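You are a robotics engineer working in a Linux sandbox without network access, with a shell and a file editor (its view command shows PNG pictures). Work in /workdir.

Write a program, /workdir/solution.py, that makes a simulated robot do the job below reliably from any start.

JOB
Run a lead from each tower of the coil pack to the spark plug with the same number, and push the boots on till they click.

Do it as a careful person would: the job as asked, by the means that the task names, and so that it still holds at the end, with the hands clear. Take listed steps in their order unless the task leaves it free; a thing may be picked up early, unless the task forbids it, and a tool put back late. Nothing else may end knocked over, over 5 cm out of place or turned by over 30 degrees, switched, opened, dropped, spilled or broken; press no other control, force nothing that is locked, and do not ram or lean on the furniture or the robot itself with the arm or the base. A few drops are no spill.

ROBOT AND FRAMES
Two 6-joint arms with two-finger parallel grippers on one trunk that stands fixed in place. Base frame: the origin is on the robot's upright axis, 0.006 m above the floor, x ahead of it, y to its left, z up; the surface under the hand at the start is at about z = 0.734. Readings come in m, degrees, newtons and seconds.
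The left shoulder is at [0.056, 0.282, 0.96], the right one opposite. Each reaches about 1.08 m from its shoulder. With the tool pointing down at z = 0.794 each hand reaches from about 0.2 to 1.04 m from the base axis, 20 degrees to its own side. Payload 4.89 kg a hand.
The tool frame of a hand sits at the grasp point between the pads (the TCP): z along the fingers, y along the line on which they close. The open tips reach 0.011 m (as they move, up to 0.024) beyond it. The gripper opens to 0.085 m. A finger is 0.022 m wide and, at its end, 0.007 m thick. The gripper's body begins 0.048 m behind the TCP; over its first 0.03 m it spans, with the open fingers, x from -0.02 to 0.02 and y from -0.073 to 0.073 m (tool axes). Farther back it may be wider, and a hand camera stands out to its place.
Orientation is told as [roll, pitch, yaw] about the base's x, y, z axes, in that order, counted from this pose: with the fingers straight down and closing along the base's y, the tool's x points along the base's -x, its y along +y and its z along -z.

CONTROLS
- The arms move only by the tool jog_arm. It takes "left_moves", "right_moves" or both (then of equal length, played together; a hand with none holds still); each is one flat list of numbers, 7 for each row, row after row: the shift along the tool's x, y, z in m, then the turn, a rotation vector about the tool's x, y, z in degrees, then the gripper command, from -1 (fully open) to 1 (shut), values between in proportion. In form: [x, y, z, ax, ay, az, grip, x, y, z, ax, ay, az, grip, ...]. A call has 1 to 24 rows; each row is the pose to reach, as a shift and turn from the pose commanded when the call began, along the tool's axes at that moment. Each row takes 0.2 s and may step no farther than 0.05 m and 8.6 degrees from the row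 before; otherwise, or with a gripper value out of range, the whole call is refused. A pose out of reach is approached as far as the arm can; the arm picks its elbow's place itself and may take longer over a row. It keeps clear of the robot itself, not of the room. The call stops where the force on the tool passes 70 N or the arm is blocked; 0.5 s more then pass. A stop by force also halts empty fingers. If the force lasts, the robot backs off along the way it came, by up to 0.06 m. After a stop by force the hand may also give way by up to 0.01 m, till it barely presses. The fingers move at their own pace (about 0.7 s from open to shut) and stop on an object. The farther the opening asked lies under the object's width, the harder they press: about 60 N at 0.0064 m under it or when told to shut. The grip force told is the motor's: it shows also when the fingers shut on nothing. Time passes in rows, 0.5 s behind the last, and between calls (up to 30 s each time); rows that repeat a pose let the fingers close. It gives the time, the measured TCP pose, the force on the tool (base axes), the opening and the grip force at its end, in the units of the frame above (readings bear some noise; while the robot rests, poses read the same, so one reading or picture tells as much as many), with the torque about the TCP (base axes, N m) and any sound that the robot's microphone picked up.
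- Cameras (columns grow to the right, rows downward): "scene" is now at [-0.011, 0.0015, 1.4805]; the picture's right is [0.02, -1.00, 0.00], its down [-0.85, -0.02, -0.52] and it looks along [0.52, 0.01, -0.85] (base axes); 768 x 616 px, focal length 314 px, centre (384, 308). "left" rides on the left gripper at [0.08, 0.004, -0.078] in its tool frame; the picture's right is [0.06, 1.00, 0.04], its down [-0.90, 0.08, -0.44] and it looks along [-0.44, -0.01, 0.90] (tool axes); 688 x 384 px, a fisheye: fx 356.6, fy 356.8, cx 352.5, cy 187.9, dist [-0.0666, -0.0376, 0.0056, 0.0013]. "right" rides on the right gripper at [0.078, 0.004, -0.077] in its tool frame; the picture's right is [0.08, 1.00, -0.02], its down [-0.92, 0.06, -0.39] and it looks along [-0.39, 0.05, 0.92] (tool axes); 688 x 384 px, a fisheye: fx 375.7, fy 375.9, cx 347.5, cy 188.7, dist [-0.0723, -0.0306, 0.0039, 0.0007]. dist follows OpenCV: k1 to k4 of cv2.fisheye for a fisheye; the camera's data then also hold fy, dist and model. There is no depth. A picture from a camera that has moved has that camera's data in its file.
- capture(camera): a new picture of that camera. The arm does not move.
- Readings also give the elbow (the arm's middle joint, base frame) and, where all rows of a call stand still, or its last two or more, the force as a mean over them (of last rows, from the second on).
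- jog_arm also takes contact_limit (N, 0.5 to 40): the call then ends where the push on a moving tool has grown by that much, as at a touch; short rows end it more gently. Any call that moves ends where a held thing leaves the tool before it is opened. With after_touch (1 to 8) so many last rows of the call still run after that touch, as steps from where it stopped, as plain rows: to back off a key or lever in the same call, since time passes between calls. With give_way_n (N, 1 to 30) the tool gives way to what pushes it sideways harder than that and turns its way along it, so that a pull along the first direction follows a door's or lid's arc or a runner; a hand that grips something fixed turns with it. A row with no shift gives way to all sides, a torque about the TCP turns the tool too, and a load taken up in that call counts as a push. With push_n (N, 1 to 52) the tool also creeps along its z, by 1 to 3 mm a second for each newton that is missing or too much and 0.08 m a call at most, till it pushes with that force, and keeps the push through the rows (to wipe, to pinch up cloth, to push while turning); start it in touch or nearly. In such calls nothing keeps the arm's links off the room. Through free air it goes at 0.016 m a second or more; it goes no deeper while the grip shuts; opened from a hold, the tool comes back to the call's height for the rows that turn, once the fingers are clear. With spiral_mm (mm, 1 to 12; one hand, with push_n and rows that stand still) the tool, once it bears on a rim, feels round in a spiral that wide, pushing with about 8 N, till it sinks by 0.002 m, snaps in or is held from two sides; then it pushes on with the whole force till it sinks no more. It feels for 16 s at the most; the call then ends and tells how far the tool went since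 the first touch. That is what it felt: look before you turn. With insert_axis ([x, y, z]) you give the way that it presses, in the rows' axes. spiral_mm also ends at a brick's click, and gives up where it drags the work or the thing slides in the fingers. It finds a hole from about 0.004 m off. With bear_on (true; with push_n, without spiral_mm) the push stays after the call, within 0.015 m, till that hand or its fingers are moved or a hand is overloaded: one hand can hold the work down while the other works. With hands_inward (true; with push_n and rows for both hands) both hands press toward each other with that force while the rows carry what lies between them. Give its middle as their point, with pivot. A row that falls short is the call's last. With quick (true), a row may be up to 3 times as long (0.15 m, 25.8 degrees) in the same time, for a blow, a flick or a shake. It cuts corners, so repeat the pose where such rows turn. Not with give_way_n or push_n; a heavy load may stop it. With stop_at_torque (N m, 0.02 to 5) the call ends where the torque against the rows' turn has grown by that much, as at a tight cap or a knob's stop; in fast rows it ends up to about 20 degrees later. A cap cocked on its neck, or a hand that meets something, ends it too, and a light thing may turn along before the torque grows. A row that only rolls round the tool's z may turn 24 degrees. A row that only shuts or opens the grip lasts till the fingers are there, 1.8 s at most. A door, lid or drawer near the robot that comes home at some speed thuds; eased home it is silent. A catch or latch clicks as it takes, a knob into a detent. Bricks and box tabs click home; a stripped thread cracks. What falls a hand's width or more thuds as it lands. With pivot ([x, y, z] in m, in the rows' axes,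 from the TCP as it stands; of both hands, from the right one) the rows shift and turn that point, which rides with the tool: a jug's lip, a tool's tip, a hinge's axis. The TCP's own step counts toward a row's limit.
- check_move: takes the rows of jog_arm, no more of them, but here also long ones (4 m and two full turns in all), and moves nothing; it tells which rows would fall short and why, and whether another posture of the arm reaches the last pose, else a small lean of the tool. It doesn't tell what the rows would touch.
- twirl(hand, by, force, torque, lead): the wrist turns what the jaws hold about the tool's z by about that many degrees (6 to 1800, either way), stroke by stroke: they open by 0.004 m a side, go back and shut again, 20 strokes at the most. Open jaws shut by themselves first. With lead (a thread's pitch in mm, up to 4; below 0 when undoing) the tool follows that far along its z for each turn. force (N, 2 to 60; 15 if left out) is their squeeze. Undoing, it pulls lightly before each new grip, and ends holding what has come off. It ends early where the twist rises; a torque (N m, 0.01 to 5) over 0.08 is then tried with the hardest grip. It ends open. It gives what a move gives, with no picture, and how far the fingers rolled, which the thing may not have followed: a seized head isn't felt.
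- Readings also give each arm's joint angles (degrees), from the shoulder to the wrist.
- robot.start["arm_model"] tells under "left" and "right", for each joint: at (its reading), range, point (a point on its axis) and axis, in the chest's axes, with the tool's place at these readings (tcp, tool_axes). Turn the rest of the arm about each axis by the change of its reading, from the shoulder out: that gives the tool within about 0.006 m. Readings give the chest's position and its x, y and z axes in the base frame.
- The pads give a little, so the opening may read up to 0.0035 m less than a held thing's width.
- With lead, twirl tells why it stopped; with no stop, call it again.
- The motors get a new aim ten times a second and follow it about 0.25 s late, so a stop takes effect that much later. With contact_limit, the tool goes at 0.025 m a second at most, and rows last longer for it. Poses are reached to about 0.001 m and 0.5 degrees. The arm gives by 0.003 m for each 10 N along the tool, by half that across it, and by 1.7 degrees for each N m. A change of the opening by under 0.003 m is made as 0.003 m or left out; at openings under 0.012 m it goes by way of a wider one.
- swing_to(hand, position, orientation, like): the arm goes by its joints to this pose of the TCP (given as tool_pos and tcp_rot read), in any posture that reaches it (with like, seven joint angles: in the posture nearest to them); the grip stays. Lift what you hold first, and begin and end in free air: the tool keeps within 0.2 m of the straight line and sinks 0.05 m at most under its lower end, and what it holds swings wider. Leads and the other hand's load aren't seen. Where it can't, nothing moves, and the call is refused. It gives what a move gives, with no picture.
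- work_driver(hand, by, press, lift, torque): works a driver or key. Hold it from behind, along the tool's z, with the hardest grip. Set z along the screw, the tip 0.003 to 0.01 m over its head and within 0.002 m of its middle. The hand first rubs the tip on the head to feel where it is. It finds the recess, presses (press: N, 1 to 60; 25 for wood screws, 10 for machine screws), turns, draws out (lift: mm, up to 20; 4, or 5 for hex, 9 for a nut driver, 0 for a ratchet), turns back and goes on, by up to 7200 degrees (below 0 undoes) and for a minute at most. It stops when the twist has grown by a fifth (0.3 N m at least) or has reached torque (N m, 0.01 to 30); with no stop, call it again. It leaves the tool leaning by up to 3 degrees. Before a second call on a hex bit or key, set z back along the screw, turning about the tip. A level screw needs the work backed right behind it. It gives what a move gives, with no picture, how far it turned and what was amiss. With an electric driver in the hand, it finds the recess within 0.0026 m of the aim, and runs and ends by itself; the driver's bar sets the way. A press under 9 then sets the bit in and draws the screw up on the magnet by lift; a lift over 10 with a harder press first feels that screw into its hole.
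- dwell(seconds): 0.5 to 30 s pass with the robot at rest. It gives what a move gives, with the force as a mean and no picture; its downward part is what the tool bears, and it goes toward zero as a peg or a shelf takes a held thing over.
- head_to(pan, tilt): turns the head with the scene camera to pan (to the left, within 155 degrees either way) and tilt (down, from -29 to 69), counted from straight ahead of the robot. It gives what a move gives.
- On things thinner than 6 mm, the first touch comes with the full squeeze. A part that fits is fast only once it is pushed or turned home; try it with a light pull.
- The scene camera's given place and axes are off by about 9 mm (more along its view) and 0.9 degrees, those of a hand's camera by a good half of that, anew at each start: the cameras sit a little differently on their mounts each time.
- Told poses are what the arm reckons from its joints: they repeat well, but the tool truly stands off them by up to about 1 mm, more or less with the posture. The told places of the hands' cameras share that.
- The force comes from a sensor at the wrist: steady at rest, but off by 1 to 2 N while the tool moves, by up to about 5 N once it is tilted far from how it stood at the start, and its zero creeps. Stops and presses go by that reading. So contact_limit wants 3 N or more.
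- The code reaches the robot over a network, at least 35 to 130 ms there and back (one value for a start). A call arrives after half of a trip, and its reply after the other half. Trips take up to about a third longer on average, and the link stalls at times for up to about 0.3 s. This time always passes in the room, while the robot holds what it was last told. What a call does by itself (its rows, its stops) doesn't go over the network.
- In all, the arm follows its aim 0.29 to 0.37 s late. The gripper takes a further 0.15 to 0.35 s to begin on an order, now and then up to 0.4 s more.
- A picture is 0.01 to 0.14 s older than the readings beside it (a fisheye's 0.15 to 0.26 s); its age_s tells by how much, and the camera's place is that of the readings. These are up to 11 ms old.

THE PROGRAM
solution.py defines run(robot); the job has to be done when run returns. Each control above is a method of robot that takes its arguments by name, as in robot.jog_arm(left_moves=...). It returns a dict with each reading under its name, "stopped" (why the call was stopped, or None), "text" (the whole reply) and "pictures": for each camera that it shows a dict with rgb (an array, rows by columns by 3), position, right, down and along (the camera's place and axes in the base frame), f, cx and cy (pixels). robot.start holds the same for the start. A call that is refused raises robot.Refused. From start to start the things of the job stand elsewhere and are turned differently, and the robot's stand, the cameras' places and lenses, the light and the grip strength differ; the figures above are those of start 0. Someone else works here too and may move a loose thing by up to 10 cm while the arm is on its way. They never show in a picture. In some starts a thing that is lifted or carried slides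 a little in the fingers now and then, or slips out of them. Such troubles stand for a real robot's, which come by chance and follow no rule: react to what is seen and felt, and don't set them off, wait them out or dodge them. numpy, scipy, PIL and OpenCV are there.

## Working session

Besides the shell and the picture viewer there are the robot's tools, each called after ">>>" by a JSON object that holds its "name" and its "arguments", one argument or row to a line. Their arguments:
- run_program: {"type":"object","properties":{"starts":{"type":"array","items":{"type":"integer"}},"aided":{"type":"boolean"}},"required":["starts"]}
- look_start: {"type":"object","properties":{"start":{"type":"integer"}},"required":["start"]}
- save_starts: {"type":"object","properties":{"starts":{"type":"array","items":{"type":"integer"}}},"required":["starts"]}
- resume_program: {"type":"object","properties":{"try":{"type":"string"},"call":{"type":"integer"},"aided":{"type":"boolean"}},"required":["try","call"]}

Start 0 reads:
time_s: 0.0
left_tool_pos: [0.6094, 0.272, 1.1409]
left_tcp_rot: [0.0, 0.0, 0.0]
left_ft_force: [0.0, 0.0, 0.0]
left_moment: [0.0, 0.0, 0.0]
left_grip_width: 0.0852
left_grasp_force: 0.1
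left_joint angles: [1.5, 8.3, 0.0, 81.4, 89.7, 90.0, 1.5]
left_elbow: [0.1209, 0.411, 1.3811]
right_tool_pos: [0.545, -0.2857, 1.1255]
right_tcp_rot: [0.0, 0.0, 0.0]
right_ft_force: [0.0, 0.0, 0.0]
right_moment: [0.0, 0.0, 0.0]
right_grip_width: 0.0852
right_grasp_force: 0.0
right_joint angles: [0.0, -0.9, 0.0, 93.4, 92.5, 90.0, 0.0]
right_elbow: [0.0529, -0.4131, 1.3848]
chest position: [-0.0, 0.0, 0.9599]
chest axes: [[1.0, 0.0, 0.0], [0.0, 1.0, 0.0], [0.0, 0.0, 1.0]]
head pan, tilt: [1.2, 58.5]
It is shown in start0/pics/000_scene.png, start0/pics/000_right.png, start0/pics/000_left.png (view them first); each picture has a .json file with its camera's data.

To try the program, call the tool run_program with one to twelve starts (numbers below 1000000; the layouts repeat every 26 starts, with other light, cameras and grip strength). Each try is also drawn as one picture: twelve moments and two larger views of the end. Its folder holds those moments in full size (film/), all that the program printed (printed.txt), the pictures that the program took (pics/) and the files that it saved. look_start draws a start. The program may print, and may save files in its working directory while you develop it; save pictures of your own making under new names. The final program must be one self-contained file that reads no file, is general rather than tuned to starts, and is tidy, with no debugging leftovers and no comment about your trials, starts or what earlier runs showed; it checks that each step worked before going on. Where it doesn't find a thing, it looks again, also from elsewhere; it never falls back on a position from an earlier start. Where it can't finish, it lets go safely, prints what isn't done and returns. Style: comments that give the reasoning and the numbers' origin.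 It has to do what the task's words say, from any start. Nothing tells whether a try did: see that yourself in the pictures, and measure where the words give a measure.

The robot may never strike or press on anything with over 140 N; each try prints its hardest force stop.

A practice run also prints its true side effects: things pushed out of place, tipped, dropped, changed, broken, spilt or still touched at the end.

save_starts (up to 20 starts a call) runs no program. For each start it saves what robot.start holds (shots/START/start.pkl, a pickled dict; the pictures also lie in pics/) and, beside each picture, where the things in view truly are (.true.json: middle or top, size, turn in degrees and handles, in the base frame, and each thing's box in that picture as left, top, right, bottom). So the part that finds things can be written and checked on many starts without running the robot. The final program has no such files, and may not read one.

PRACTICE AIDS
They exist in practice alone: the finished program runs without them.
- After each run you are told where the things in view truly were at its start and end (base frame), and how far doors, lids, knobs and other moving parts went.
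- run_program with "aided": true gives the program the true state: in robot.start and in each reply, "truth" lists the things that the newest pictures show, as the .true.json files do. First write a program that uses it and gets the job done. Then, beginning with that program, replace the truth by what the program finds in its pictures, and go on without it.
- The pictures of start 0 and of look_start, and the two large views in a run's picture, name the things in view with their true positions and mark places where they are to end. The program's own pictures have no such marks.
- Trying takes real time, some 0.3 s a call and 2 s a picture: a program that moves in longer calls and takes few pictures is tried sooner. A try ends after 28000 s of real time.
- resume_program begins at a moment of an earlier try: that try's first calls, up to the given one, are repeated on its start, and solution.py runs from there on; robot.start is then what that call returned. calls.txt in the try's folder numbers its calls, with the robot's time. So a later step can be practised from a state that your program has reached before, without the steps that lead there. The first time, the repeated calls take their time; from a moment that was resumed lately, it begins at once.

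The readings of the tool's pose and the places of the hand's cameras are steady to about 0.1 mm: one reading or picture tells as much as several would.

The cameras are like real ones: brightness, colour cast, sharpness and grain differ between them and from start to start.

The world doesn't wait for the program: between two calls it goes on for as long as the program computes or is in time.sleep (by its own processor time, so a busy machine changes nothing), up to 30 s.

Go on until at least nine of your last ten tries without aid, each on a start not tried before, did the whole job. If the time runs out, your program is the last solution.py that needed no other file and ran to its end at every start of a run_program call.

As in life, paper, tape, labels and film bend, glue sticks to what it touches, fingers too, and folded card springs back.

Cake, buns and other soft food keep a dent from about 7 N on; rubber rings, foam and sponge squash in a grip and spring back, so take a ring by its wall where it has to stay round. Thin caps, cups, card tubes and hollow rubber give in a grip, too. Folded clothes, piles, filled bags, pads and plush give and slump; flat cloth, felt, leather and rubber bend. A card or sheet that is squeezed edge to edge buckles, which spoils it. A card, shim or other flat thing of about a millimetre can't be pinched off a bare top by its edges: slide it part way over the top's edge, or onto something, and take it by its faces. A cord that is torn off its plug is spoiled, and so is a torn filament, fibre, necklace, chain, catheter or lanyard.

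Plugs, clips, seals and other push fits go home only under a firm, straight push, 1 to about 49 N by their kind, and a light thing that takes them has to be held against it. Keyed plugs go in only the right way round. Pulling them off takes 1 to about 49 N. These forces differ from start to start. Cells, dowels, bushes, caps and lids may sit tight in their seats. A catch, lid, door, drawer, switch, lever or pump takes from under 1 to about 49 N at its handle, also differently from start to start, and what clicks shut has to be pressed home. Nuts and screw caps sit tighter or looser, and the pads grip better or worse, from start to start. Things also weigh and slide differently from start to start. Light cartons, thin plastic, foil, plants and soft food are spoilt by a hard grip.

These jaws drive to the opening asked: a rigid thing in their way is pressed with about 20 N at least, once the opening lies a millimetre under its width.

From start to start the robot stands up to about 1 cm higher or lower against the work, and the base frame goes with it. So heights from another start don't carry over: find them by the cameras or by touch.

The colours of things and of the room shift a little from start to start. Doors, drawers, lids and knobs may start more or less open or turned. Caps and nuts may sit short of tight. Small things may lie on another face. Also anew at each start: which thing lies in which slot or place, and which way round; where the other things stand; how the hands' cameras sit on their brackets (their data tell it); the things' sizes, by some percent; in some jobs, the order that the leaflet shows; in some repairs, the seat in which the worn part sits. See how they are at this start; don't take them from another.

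```bash
cd /workdir; ls -laR . | head -50; cat start0/pics/*.json; nproc; free -g; python3 -c "import cv2, scipy, numpy; print(cv2.__version__, scipy.__version__, numpy.__version__)"; pip list 2>/dev/null
```

```text
.:
total 16
drwxr-xr-x  4 agent agent 4096 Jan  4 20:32 .
drwxr-xr-x 22 root  root  4096 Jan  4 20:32 ..
drwxr-xr-x  2 agent agent 4096 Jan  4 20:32 pics
drwxr-xr-x  3 agent agent 4096 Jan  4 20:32 start0

./pics:
total 8
drwxr-xr-x 2 agent agent 4096 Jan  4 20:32 .
drwxr-xr-x 4 agent agent 4096 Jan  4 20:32 ..

./start0:
total 12
drwxr-xr-x 3 agent agent 4096 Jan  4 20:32 .
drwxr-xr-x 4 agent agent 4096 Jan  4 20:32 ..
drwxr-xr-x 2 agent agent 4096 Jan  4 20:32 pics

./start0/pics:
total 1600
drwxr-xr-x 2 agent agent   4096 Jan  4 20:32 .
drwxr-xr-x 3 agent agent   4096 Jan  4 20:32 ..
-rw-r--r-- 1 agent agent    273 Jan  1  1970 000_left.json
-rw-r--r-- 1 agent agent 404885 Jan  1  1970 000_left.png
-rw-r--r-- 1 agent agent    271 Jan  1  1970 000_right.json
-rw-r--r-- 1 agent agent 452002 Jan  1  1970 000_right.png
-rw-r--r-- 1 agent agent    198 Jan  1  1970 000_scene.json
-rw-r--r-- 1 agent agent 753859 Jan  1  1970 000_scene.png
{"position": [0.53, 0.275, 1.2196], "right": [-0.0622, 0.9971, -0.0435], "down": [0.8958, 0.075, 0.4382], "along": [0.4401, -0.0117, -0.8979], "f": 356.6, "cx": 352.5, "cy": 187.9, "fy": 356.8, "dist": [-0.0666, -0.0376, 0.0056, 0.0013], "model": "fisheye", "age_s": 0.204}{"position": [0.4677, -0.281, 1.2035], "right": [-0.0791, 0.9965, 0.024], "down": [0.9181, 0.0634, 0.3912], "along": [0.3884, 0.053, -0.92], "f": 375.7, "cx": 347.5, "cy": 188.7, "fy": 375.9, "dist": [-0.0723, -0.0306, 0.0039, 0.0007], "model": "fisheye", "age_s": 0.219}{"position": [-0.011, 0.0015, 1.4805], "right": [0.0202, -0.9998, 0.0], "down": [-0.8524,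 -0.0172, -0.5226], "along": [0.5225, 0.0105, -0.8526], "f": 313.9, "cx": 384.0, "cy": 308.0, "age_s": 0.042}2
               total        used        free      shared  buff/cache   available
Mem:               3           0           3           0           0           3
Swap:              0           0           0
4.12.0 1.16.1 2.3.5
```

View /workdir/start0/pics/000_scene.png

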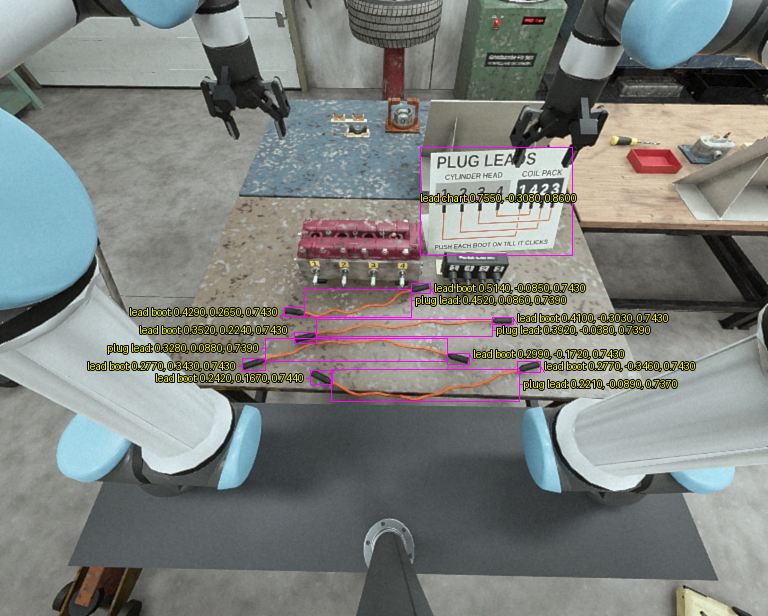

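View /workdir/start0/pics/000_right.png

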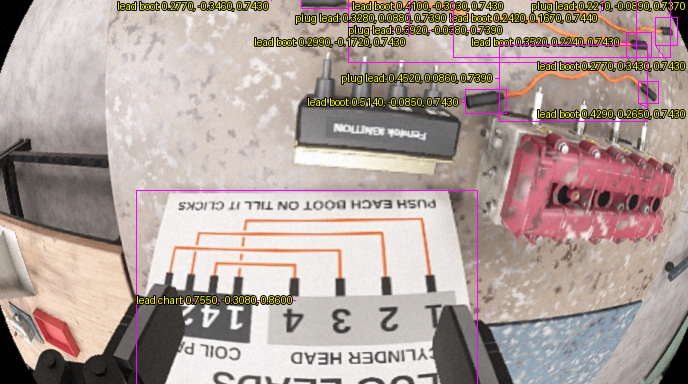

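View /workdir/start0/pics/000_left.png

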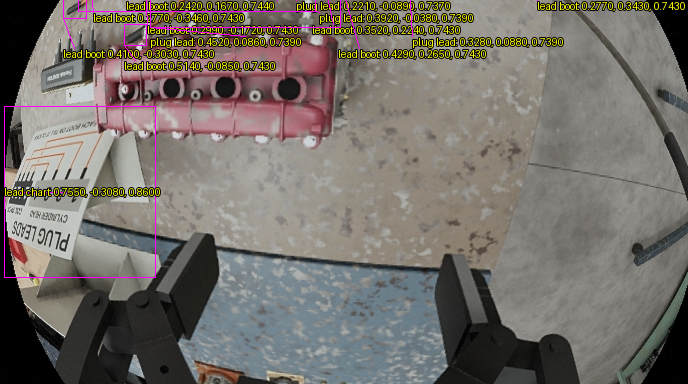

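>>> {"name": "save_starts", "arguments": {
  "starts": [0,1,2,3,4,5,6,7,8,9,10,11,12]
}}

```text
shots/0: start.pkl, pics/000_scene.true.json, pics/000_right.true.json, pics/000_left.true.json
shots/1: start.pkl, pics/000_scene.true.json, pics/000_right.true.json, pics/000_left.true.json
shots/2: start.pkl, pics/000_scene.true.json, pics/000_right.true.json, pics/000_left.true.json
shots/3: start.pkl, pics/000_scene.true.json, pics/000_right.true.json, pics/000_left.true.json
shots/4: start.pkl, pics/000_scene.true.json, pics/000_right.true.json, pics/000_left.true.json
shots/5: start.pkl, pics/000_scene.true.json, pics/000_right.true.json, pics/000_left.true.json
shots/6: start.pkl, pics/000_scene.true.json, pics/000_right.true.json, pics/000_left.true.json
shots/7: start.pkl, pics/000_scene.true.json, pics/000_right.true.json, pics/000_left.true.json
shots/8: start.pkl, pics/000_scene.true.json, pics/000_right.true.json, pics/000_left.true.json
shots/9: start.pkl, pics/000_scene.true.json, pics/000_right.true.json, pics/000_left.true.json
shots/10: start.pkl, pics/000_scene.true.json, pics/000_right.true.json, pics/000_left.true.json
shots/11: start.pkl, pics/000_scene.true.json, pics/000_right.true.json, pics/000_left.true.json
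shots/12: start.pkl, pics/000_scene.true.json, pics/000_right.true.json, pics/000_left.true.json
```

>>> {"name": "save_starts", "arguments": {
  "starts": [13,14,15,16,17,18,19,20,21,22,23,24,25]
}}

```text
shots/13: start.pkl, pics/000_scene.true.json, pics/000_right.true.json, pics/000_left.true.json
shots/14: start.pkl, pics/000_scene.true.json, pics/000_right.true.json, pics/000_left.true.json
shots/15: start.pkl, pics/000_scene.true.json, pics/000_right.true.json, pics/000_left.true.json
shots/16: start.pkl, pics/000_scene.true.json, pics/000_right.true.json, pics/000_left.true.json
shots/17: start.pkl, pics/000_scene.true.json, pics/000_right.true.json, pics/000_left.true.json
shots/18: start.pkl, pics/000_scene.true.json, pics/000_right.true.json, pics/000_left.true.json
shots/19: start.pkl, pics/000_scene.true.json, pics/000_right.true.json, pics/000_left.true.json
shots/20: start.pkl, pics/000_scene.true.json, pics/000_right.true.json, pics/000_left.true.json
shots/21: start.pkl, pics/000_scene.true.json, pics/000_right.true.json, pics/000_left.true.json
shots/22: start.pkl, pics/000_scene.true.json, pics/000_right.true.json, pics/000_left.true.json
shots/23: start.pkl, pics/000_scene.true.json, pics/000_right.true.json, pics/000_left.true.json
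shots/24: start.pkl, pics/000_scene.true.json, pics/000_right.true.json, pics/000_left.true.json
shots/25: start.pkl, pics/000_scene.true.json, pics/000_right.true.json, pics/000_left.true.json
```

```bash
cd /workdir; ls shots/0 shots/0/pics; cat shots/0/pics/000_scene.true.json; python3 -c "
import pickle
d=pickle.load(open('shots/0/start.pkl','rb'))
for k,v in d.items():
    if k=='pictures':
        for c,p in v.items():
            print(c,{a:(b if a!='rgb' else b.shape) for a,b in p.items()})
    else: print(repr(k),v)
"
```

```text
shots/0:
pics
start.pkl

shots/0/pics:
000_left.json
000_left.png
000_left.true.json
000_right.json
000_right.png
000_right.true.json
000_scene.json
000_scene.png
000_scene.true.json
{"time_s": 0.0, "things": [{"name": "plug lead", "centre": [0.221, -0.089, 0.737], "corners": [[0.231, 0.144, 0.742], [0.27, -0.321, 0.743], [0.27, -0.321, 0.743], [0.231, 0.144, 0.742]], "top_z": 0.745, "box": [331, 369, 519, 401]}, {"name": "lead boot", "centre": [0.242, 0.167, 0.744], "size": [0.018, 0.018, 0.054], "yaw": 88.0, "tilt": 93, "foot_top_z": [0.733, 0.755], "box": [310, 370, 332, 384]}, {"name": "lead boot", "centre": [0.277, -0.346, 0.743], "size": [0.018, 0.018, 0.054], "yaw": 16.0, "tilt": 90, "foot_top_z": [0.734, 0.752], "box": [517, 361, 540, 372]}, {"name": "plug lead", "centre": [0.392, -0.038, 0.739], "corners": [[0.359, 0.2, 0.743], [0.409, -0.277, 0.743], [0.409, -0.277, 0.743], [0.359, 0.2, 0.743]], "top_z": 0.745, "box": [316, 319, 492, 336]}, {"name": "lead boot", "centre": [0.352, 0.224, 0.743], "size": [0.018, 0.018, 0.054], "yaw": 14.0, "tilt": 90, "foot_top_z": [0.734, 0.752], "box": [294, 332, 316, 343]}, {"name": "lead boot", "centre": [0.41, -0.303, 0.743], "size": [0.018, 0.018, 0.054], "yaw": 1.0, "tilt": 90, "foot_top_z":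 [0.734, 0.752], "box": [492, 317, 513, 324]}, {"name": "plug lead", "centre": [0.328, 0.088, 0.739], "corners": [[0.286, 0.319, 0.743], [0.307, -0.147, 0.743], [0.307, -0.147, 0.743], [0.286, 0.319, 0.743]], "top_z": 0.745, "box": [265, 338, 447, 361]}, {"name": "lead boot", "centre": [0.277, 0.343, 0.743], "size": [0.018, 0.018, 0.054], "yaw": -159.0, "tilt": 90, "foot_top_z": [0.734, 0.752], "box": [242, 358, 265, 370]}, {"name": "lead boot", "centre": [0.299, -0.172, 0.743], "size": [0.018, 0.018, 0.054], "yaw": -18.0, "tilt": 90, "foot_top_z": [0.734, 0.752], "box": [447, 353, 469, 364]}, {"name": "plug lead", "centre": [0.452, 0.086, 0.739], "corners": [[0.425, 0.24, 0.743], [0.506, -0.061, 0.743], [0.506, -0.061, 0.743], [0.425, 0.24, 0.743]], "top_z": 0.745, "box": [304, 289, 411, 317]}, {"name": "lead boot", "centre": [0.429, 0.265, 0.743], "size": [0.018, 0.018, 0.054], "yaw": -13.0, "tilt": 90, "foot_top_z": [0.734, 0.752], "box": [284, 307, 304, 316]}, {"name": "lead boot", "centre": [0.514, -0.085, 0.743], "size": [0.018, 0.018, 0.054], "yaw": 17.0, "tilt": 90, "foot_top_z": [0.734, 0.752], "box": [411, 283, 430, 293]}, {"name": "lead chart", "centre": [0.755, -0.308, 0.86], "size": [0.4, 0.183, 0.253], "yaw": -85.0, "tilt": 0, "foot_top_z": [0.734, 0.986], "box": [420, 147, 572, 255]}]}'stopped' None
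'text' time_s: 0.0
left_tool_pos: [0.6094, 0.272, 1.1409]
left_tcp_rot: [0.0, 0.0, 0.0]
left_ft_force: [0.0, 0.0, 0.0]
left_moment: [0.0, 0.0, 0.0]
left_grip_width: 0.0852
left_grasp_force: 0.1
left_joint angles: [1.5, 8.3, 0.0, 81.4, 89.7, 90.0, 1.5]
left_elbow: [0.1209, 0.411, 1.3811]
right_tool_pos: [0.545, -0.2857, 1.1255]
right_tcp_rot: [0.0, 0.0, 0.0]
right_ft_force: [0.0, 0.0, 0.0]
right_moment: [0.0, 0.0, 0.0]
right_grip_width: 0.0852
right_grasp_force: 0.0
right_joint angles: [0.0, -0.9, 0.0, 93.4, 92.5, 90.0, 0.0]
right_elbow: [0.0529, -0.4131, 1.3848]
chest position: [-0.0, 0.0, 0.9599]
chest axes: [[1.0, 0.0, 0.0], [0.0, 1.0, 0.0], [0.0, 0.0, 1.0]]
head pan, tilt: [1.2, 58.5]
'time_s' 0.0
'left_tool_pos' [0.6094, 0.272, 1.1409]
'left_tcp_rot' [0.0, 0.0, 0.0]
'left_ft_force' [0.0, 0.0, 0.0]
'left_moment' [0.0, 0.0, 0.0]
'left_grip_width' 0.0852
'left_grasp_force' 0.1
'left_joint angles' [1.5, 8.3, 0.0, 81.4, 89.7, 90.0, 1.5]
'left_elbow' [0.1209, 0.411, 1.3811]
'right_tool_pos' [0.545, -0.2857, 1.1255]
'right_tcp_rot' [0.0, 0.0, 0.0]
'right_ft_force' [0.0, 0.0, 0.0]
'right_moment' [0.0, 0.0, 0.0]
'right_grip_width' 0.0852
'right_grasp_force' 0.0
'right_joint angles' [0.0, -0.9, 0.0, 93.4, 92.5, 90.0, 0.0]
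'right_elbow' [0.0529, -0.4131, 1.3848]
'chest position' [-0.0, 0.0, 0.9599]
'chest axes' [[1.0, 0.0, 0.0], [0.0, 1.0, 0.0], [0.0, 0.0, 1.0]]
'head pan, tilt' [1.2, 58.5]
scene {'position': array([-0.011 ,  0.0015,  1.4805]), 'right': array([ 0.0202, -0.9998,  0.    ]), 'down': array([-0.8524, -0.0172, -0.5226]), 'along': array([ 0.5225,  0.0105, -0.8526]), 'f': 313.9, 'cx': 384.0, 'cy': 308.0, 'age_s': 0.042, 'rgb': (616, 768, 3)}
right {'position': array([ 0.4677, -0.281 ,  1.2035]), 'right': array([-0.0791,  0.9965,  0.024 ]), 'down': array([0.9181, 0.0634, 0.3912]), 'along': array([ 0.3884,  0.053 , -0.92  ]), 'f': 375.7, 'cx': 347.5, 'cy': 188.7, 'fy': 375.9, 'dist': array([-0.0723, -0.0306,  0.0039,  0.0007]), 'model': 'fisheye', 'age_s': 0.219, 'rgb': (384, 688, 3)}
left {'position': array([0.53  , 0.275 , 1.2196]), 'right': array([-0.0622,  0.9971, -0.0435]), 'down': array([0.8958, 0.075 , 0.4382]), 'along': array([ 0.4401, -0.0117, -0.8979]), 'f': 356.6, 'cx': 352.5, 'cy': 187.9, 'fy': 356.8, 'dist': array([-0.0666, -0.0376,  0.0056,  0.0013]), 'model': 'fisheye', 'age_s': 0.204, 'rgb': (384, 688, 3)}
'arm_model' {'left': {'at': [1.48, 8.26, 0.0, 81.39, 89.67, 90.03, 1.46], 'range': [[-170.0, 170.0], [-95.0, 112.0], [0.0, 0.0], [2.0, 164.0], [-66.0, 273.0], [-170.0, 170.0], [-175.0, 175.0]], 'point': [[0.06, 0.42, 0.0], [0.0564, 0.282, 0.0], [0.0564, 0.282, 0.0], [0.1209, 0.4114, 0.4206], [0.5127, 0.4013, 0.423], [0.5094, 0.2743, 0.423], [0.6094, 0.2718, 0.323]], 'axis': [[0.0, 0.0, -1.0], [0.0258, 0.9997, 0.0], [0.0, 0.0, 0.0], [0.0258, 0.9997, 0.0], [-0.0258, -0.9997, 0.0], [0.9997, -0.0258, 0.0004], [-0.0004, -0.0005, 1.0]], 'slides': [False, False, False, False, False, False, False], 'tcp': [0.6095, 0.2719, 0.181], 'tool_axes': [[-1.0, 0.0004, -0.0004], [0.0004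, 1.0, 0.0005], [0.0004, 0.0005, -1.0]]}, 'right': {'at': [0.03, -0.88, 0.0, 93.43, 92.55, 89.96, 0.02], 'range': [[-170.0, 170.0], [-95.0, 112.0], [0.0, 0.0], [2.0, 164.0], [-66.0, 273.0], [-170.0, 170.0], [-175.0, 175.0]], 'point': [[0.06, -0.42, 0.0], [0.0599, -0.282, 0.0], [0.0599, -0.282, 0.0], [0.0535, -0.413, 0.4249], [0.4451, -0.4128, 0.4075], [0.445, -0.2858, 0.4075], [0.545, -0.2857, 0.3075]], 'axis': [[0.0, 0.0, 1.0], [-0.0005, 1.0, 0.0], [0.0, 0.0, 0.0], [-0.0005, 1.0, 0.0], [0.0005, -1.0, 0.0], [-1.0, -0.0005, 0.0001], [-0.0001, 0.0006, -1.0]], 'slides': [False, False, False, False, False, False, False], 'tcp': [0.545, -0.2856, 0.1654], 'tool_axes': [[-1.0, -0.0001, 0.0001], [-0.0001, 1.0, 0.0006], [-0.0001, 0.0006, -1.0]]}}
```

```bash
cd /workdir; mkdir -p dev view; cat > dev/montage.py <<'E'
import pickle, cv2, numpy as np
def load(s): return pickle.load(open(f'shots/{s}/start.pkl','rb'))
for k in range(0,26,6):
    ims=[]
    for s in range(k,min(k+6,26)):
        im=load(s)['pictures']['scene']['rgb'][110:440,140:660,::-1].copy()
        im=cv2.resize(im,None,fx=1.6,fy=1.6,interpolation=cv2.INTER_CUBIC)
        cv2.putText(im,str(s),(5,30),0,1,(0,255,255),2)
        ims.append(im)
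    while len(ims)<6: ims.append(ims[0]*0)
    cv2.imwrite(f'view/m{k}.jpg',np.vstack([np.hstack(ims[i:i+2]) for i in (0,2,4)]),[1,92])
E
python3 dev/montage.py
```

```text
(no output)
```

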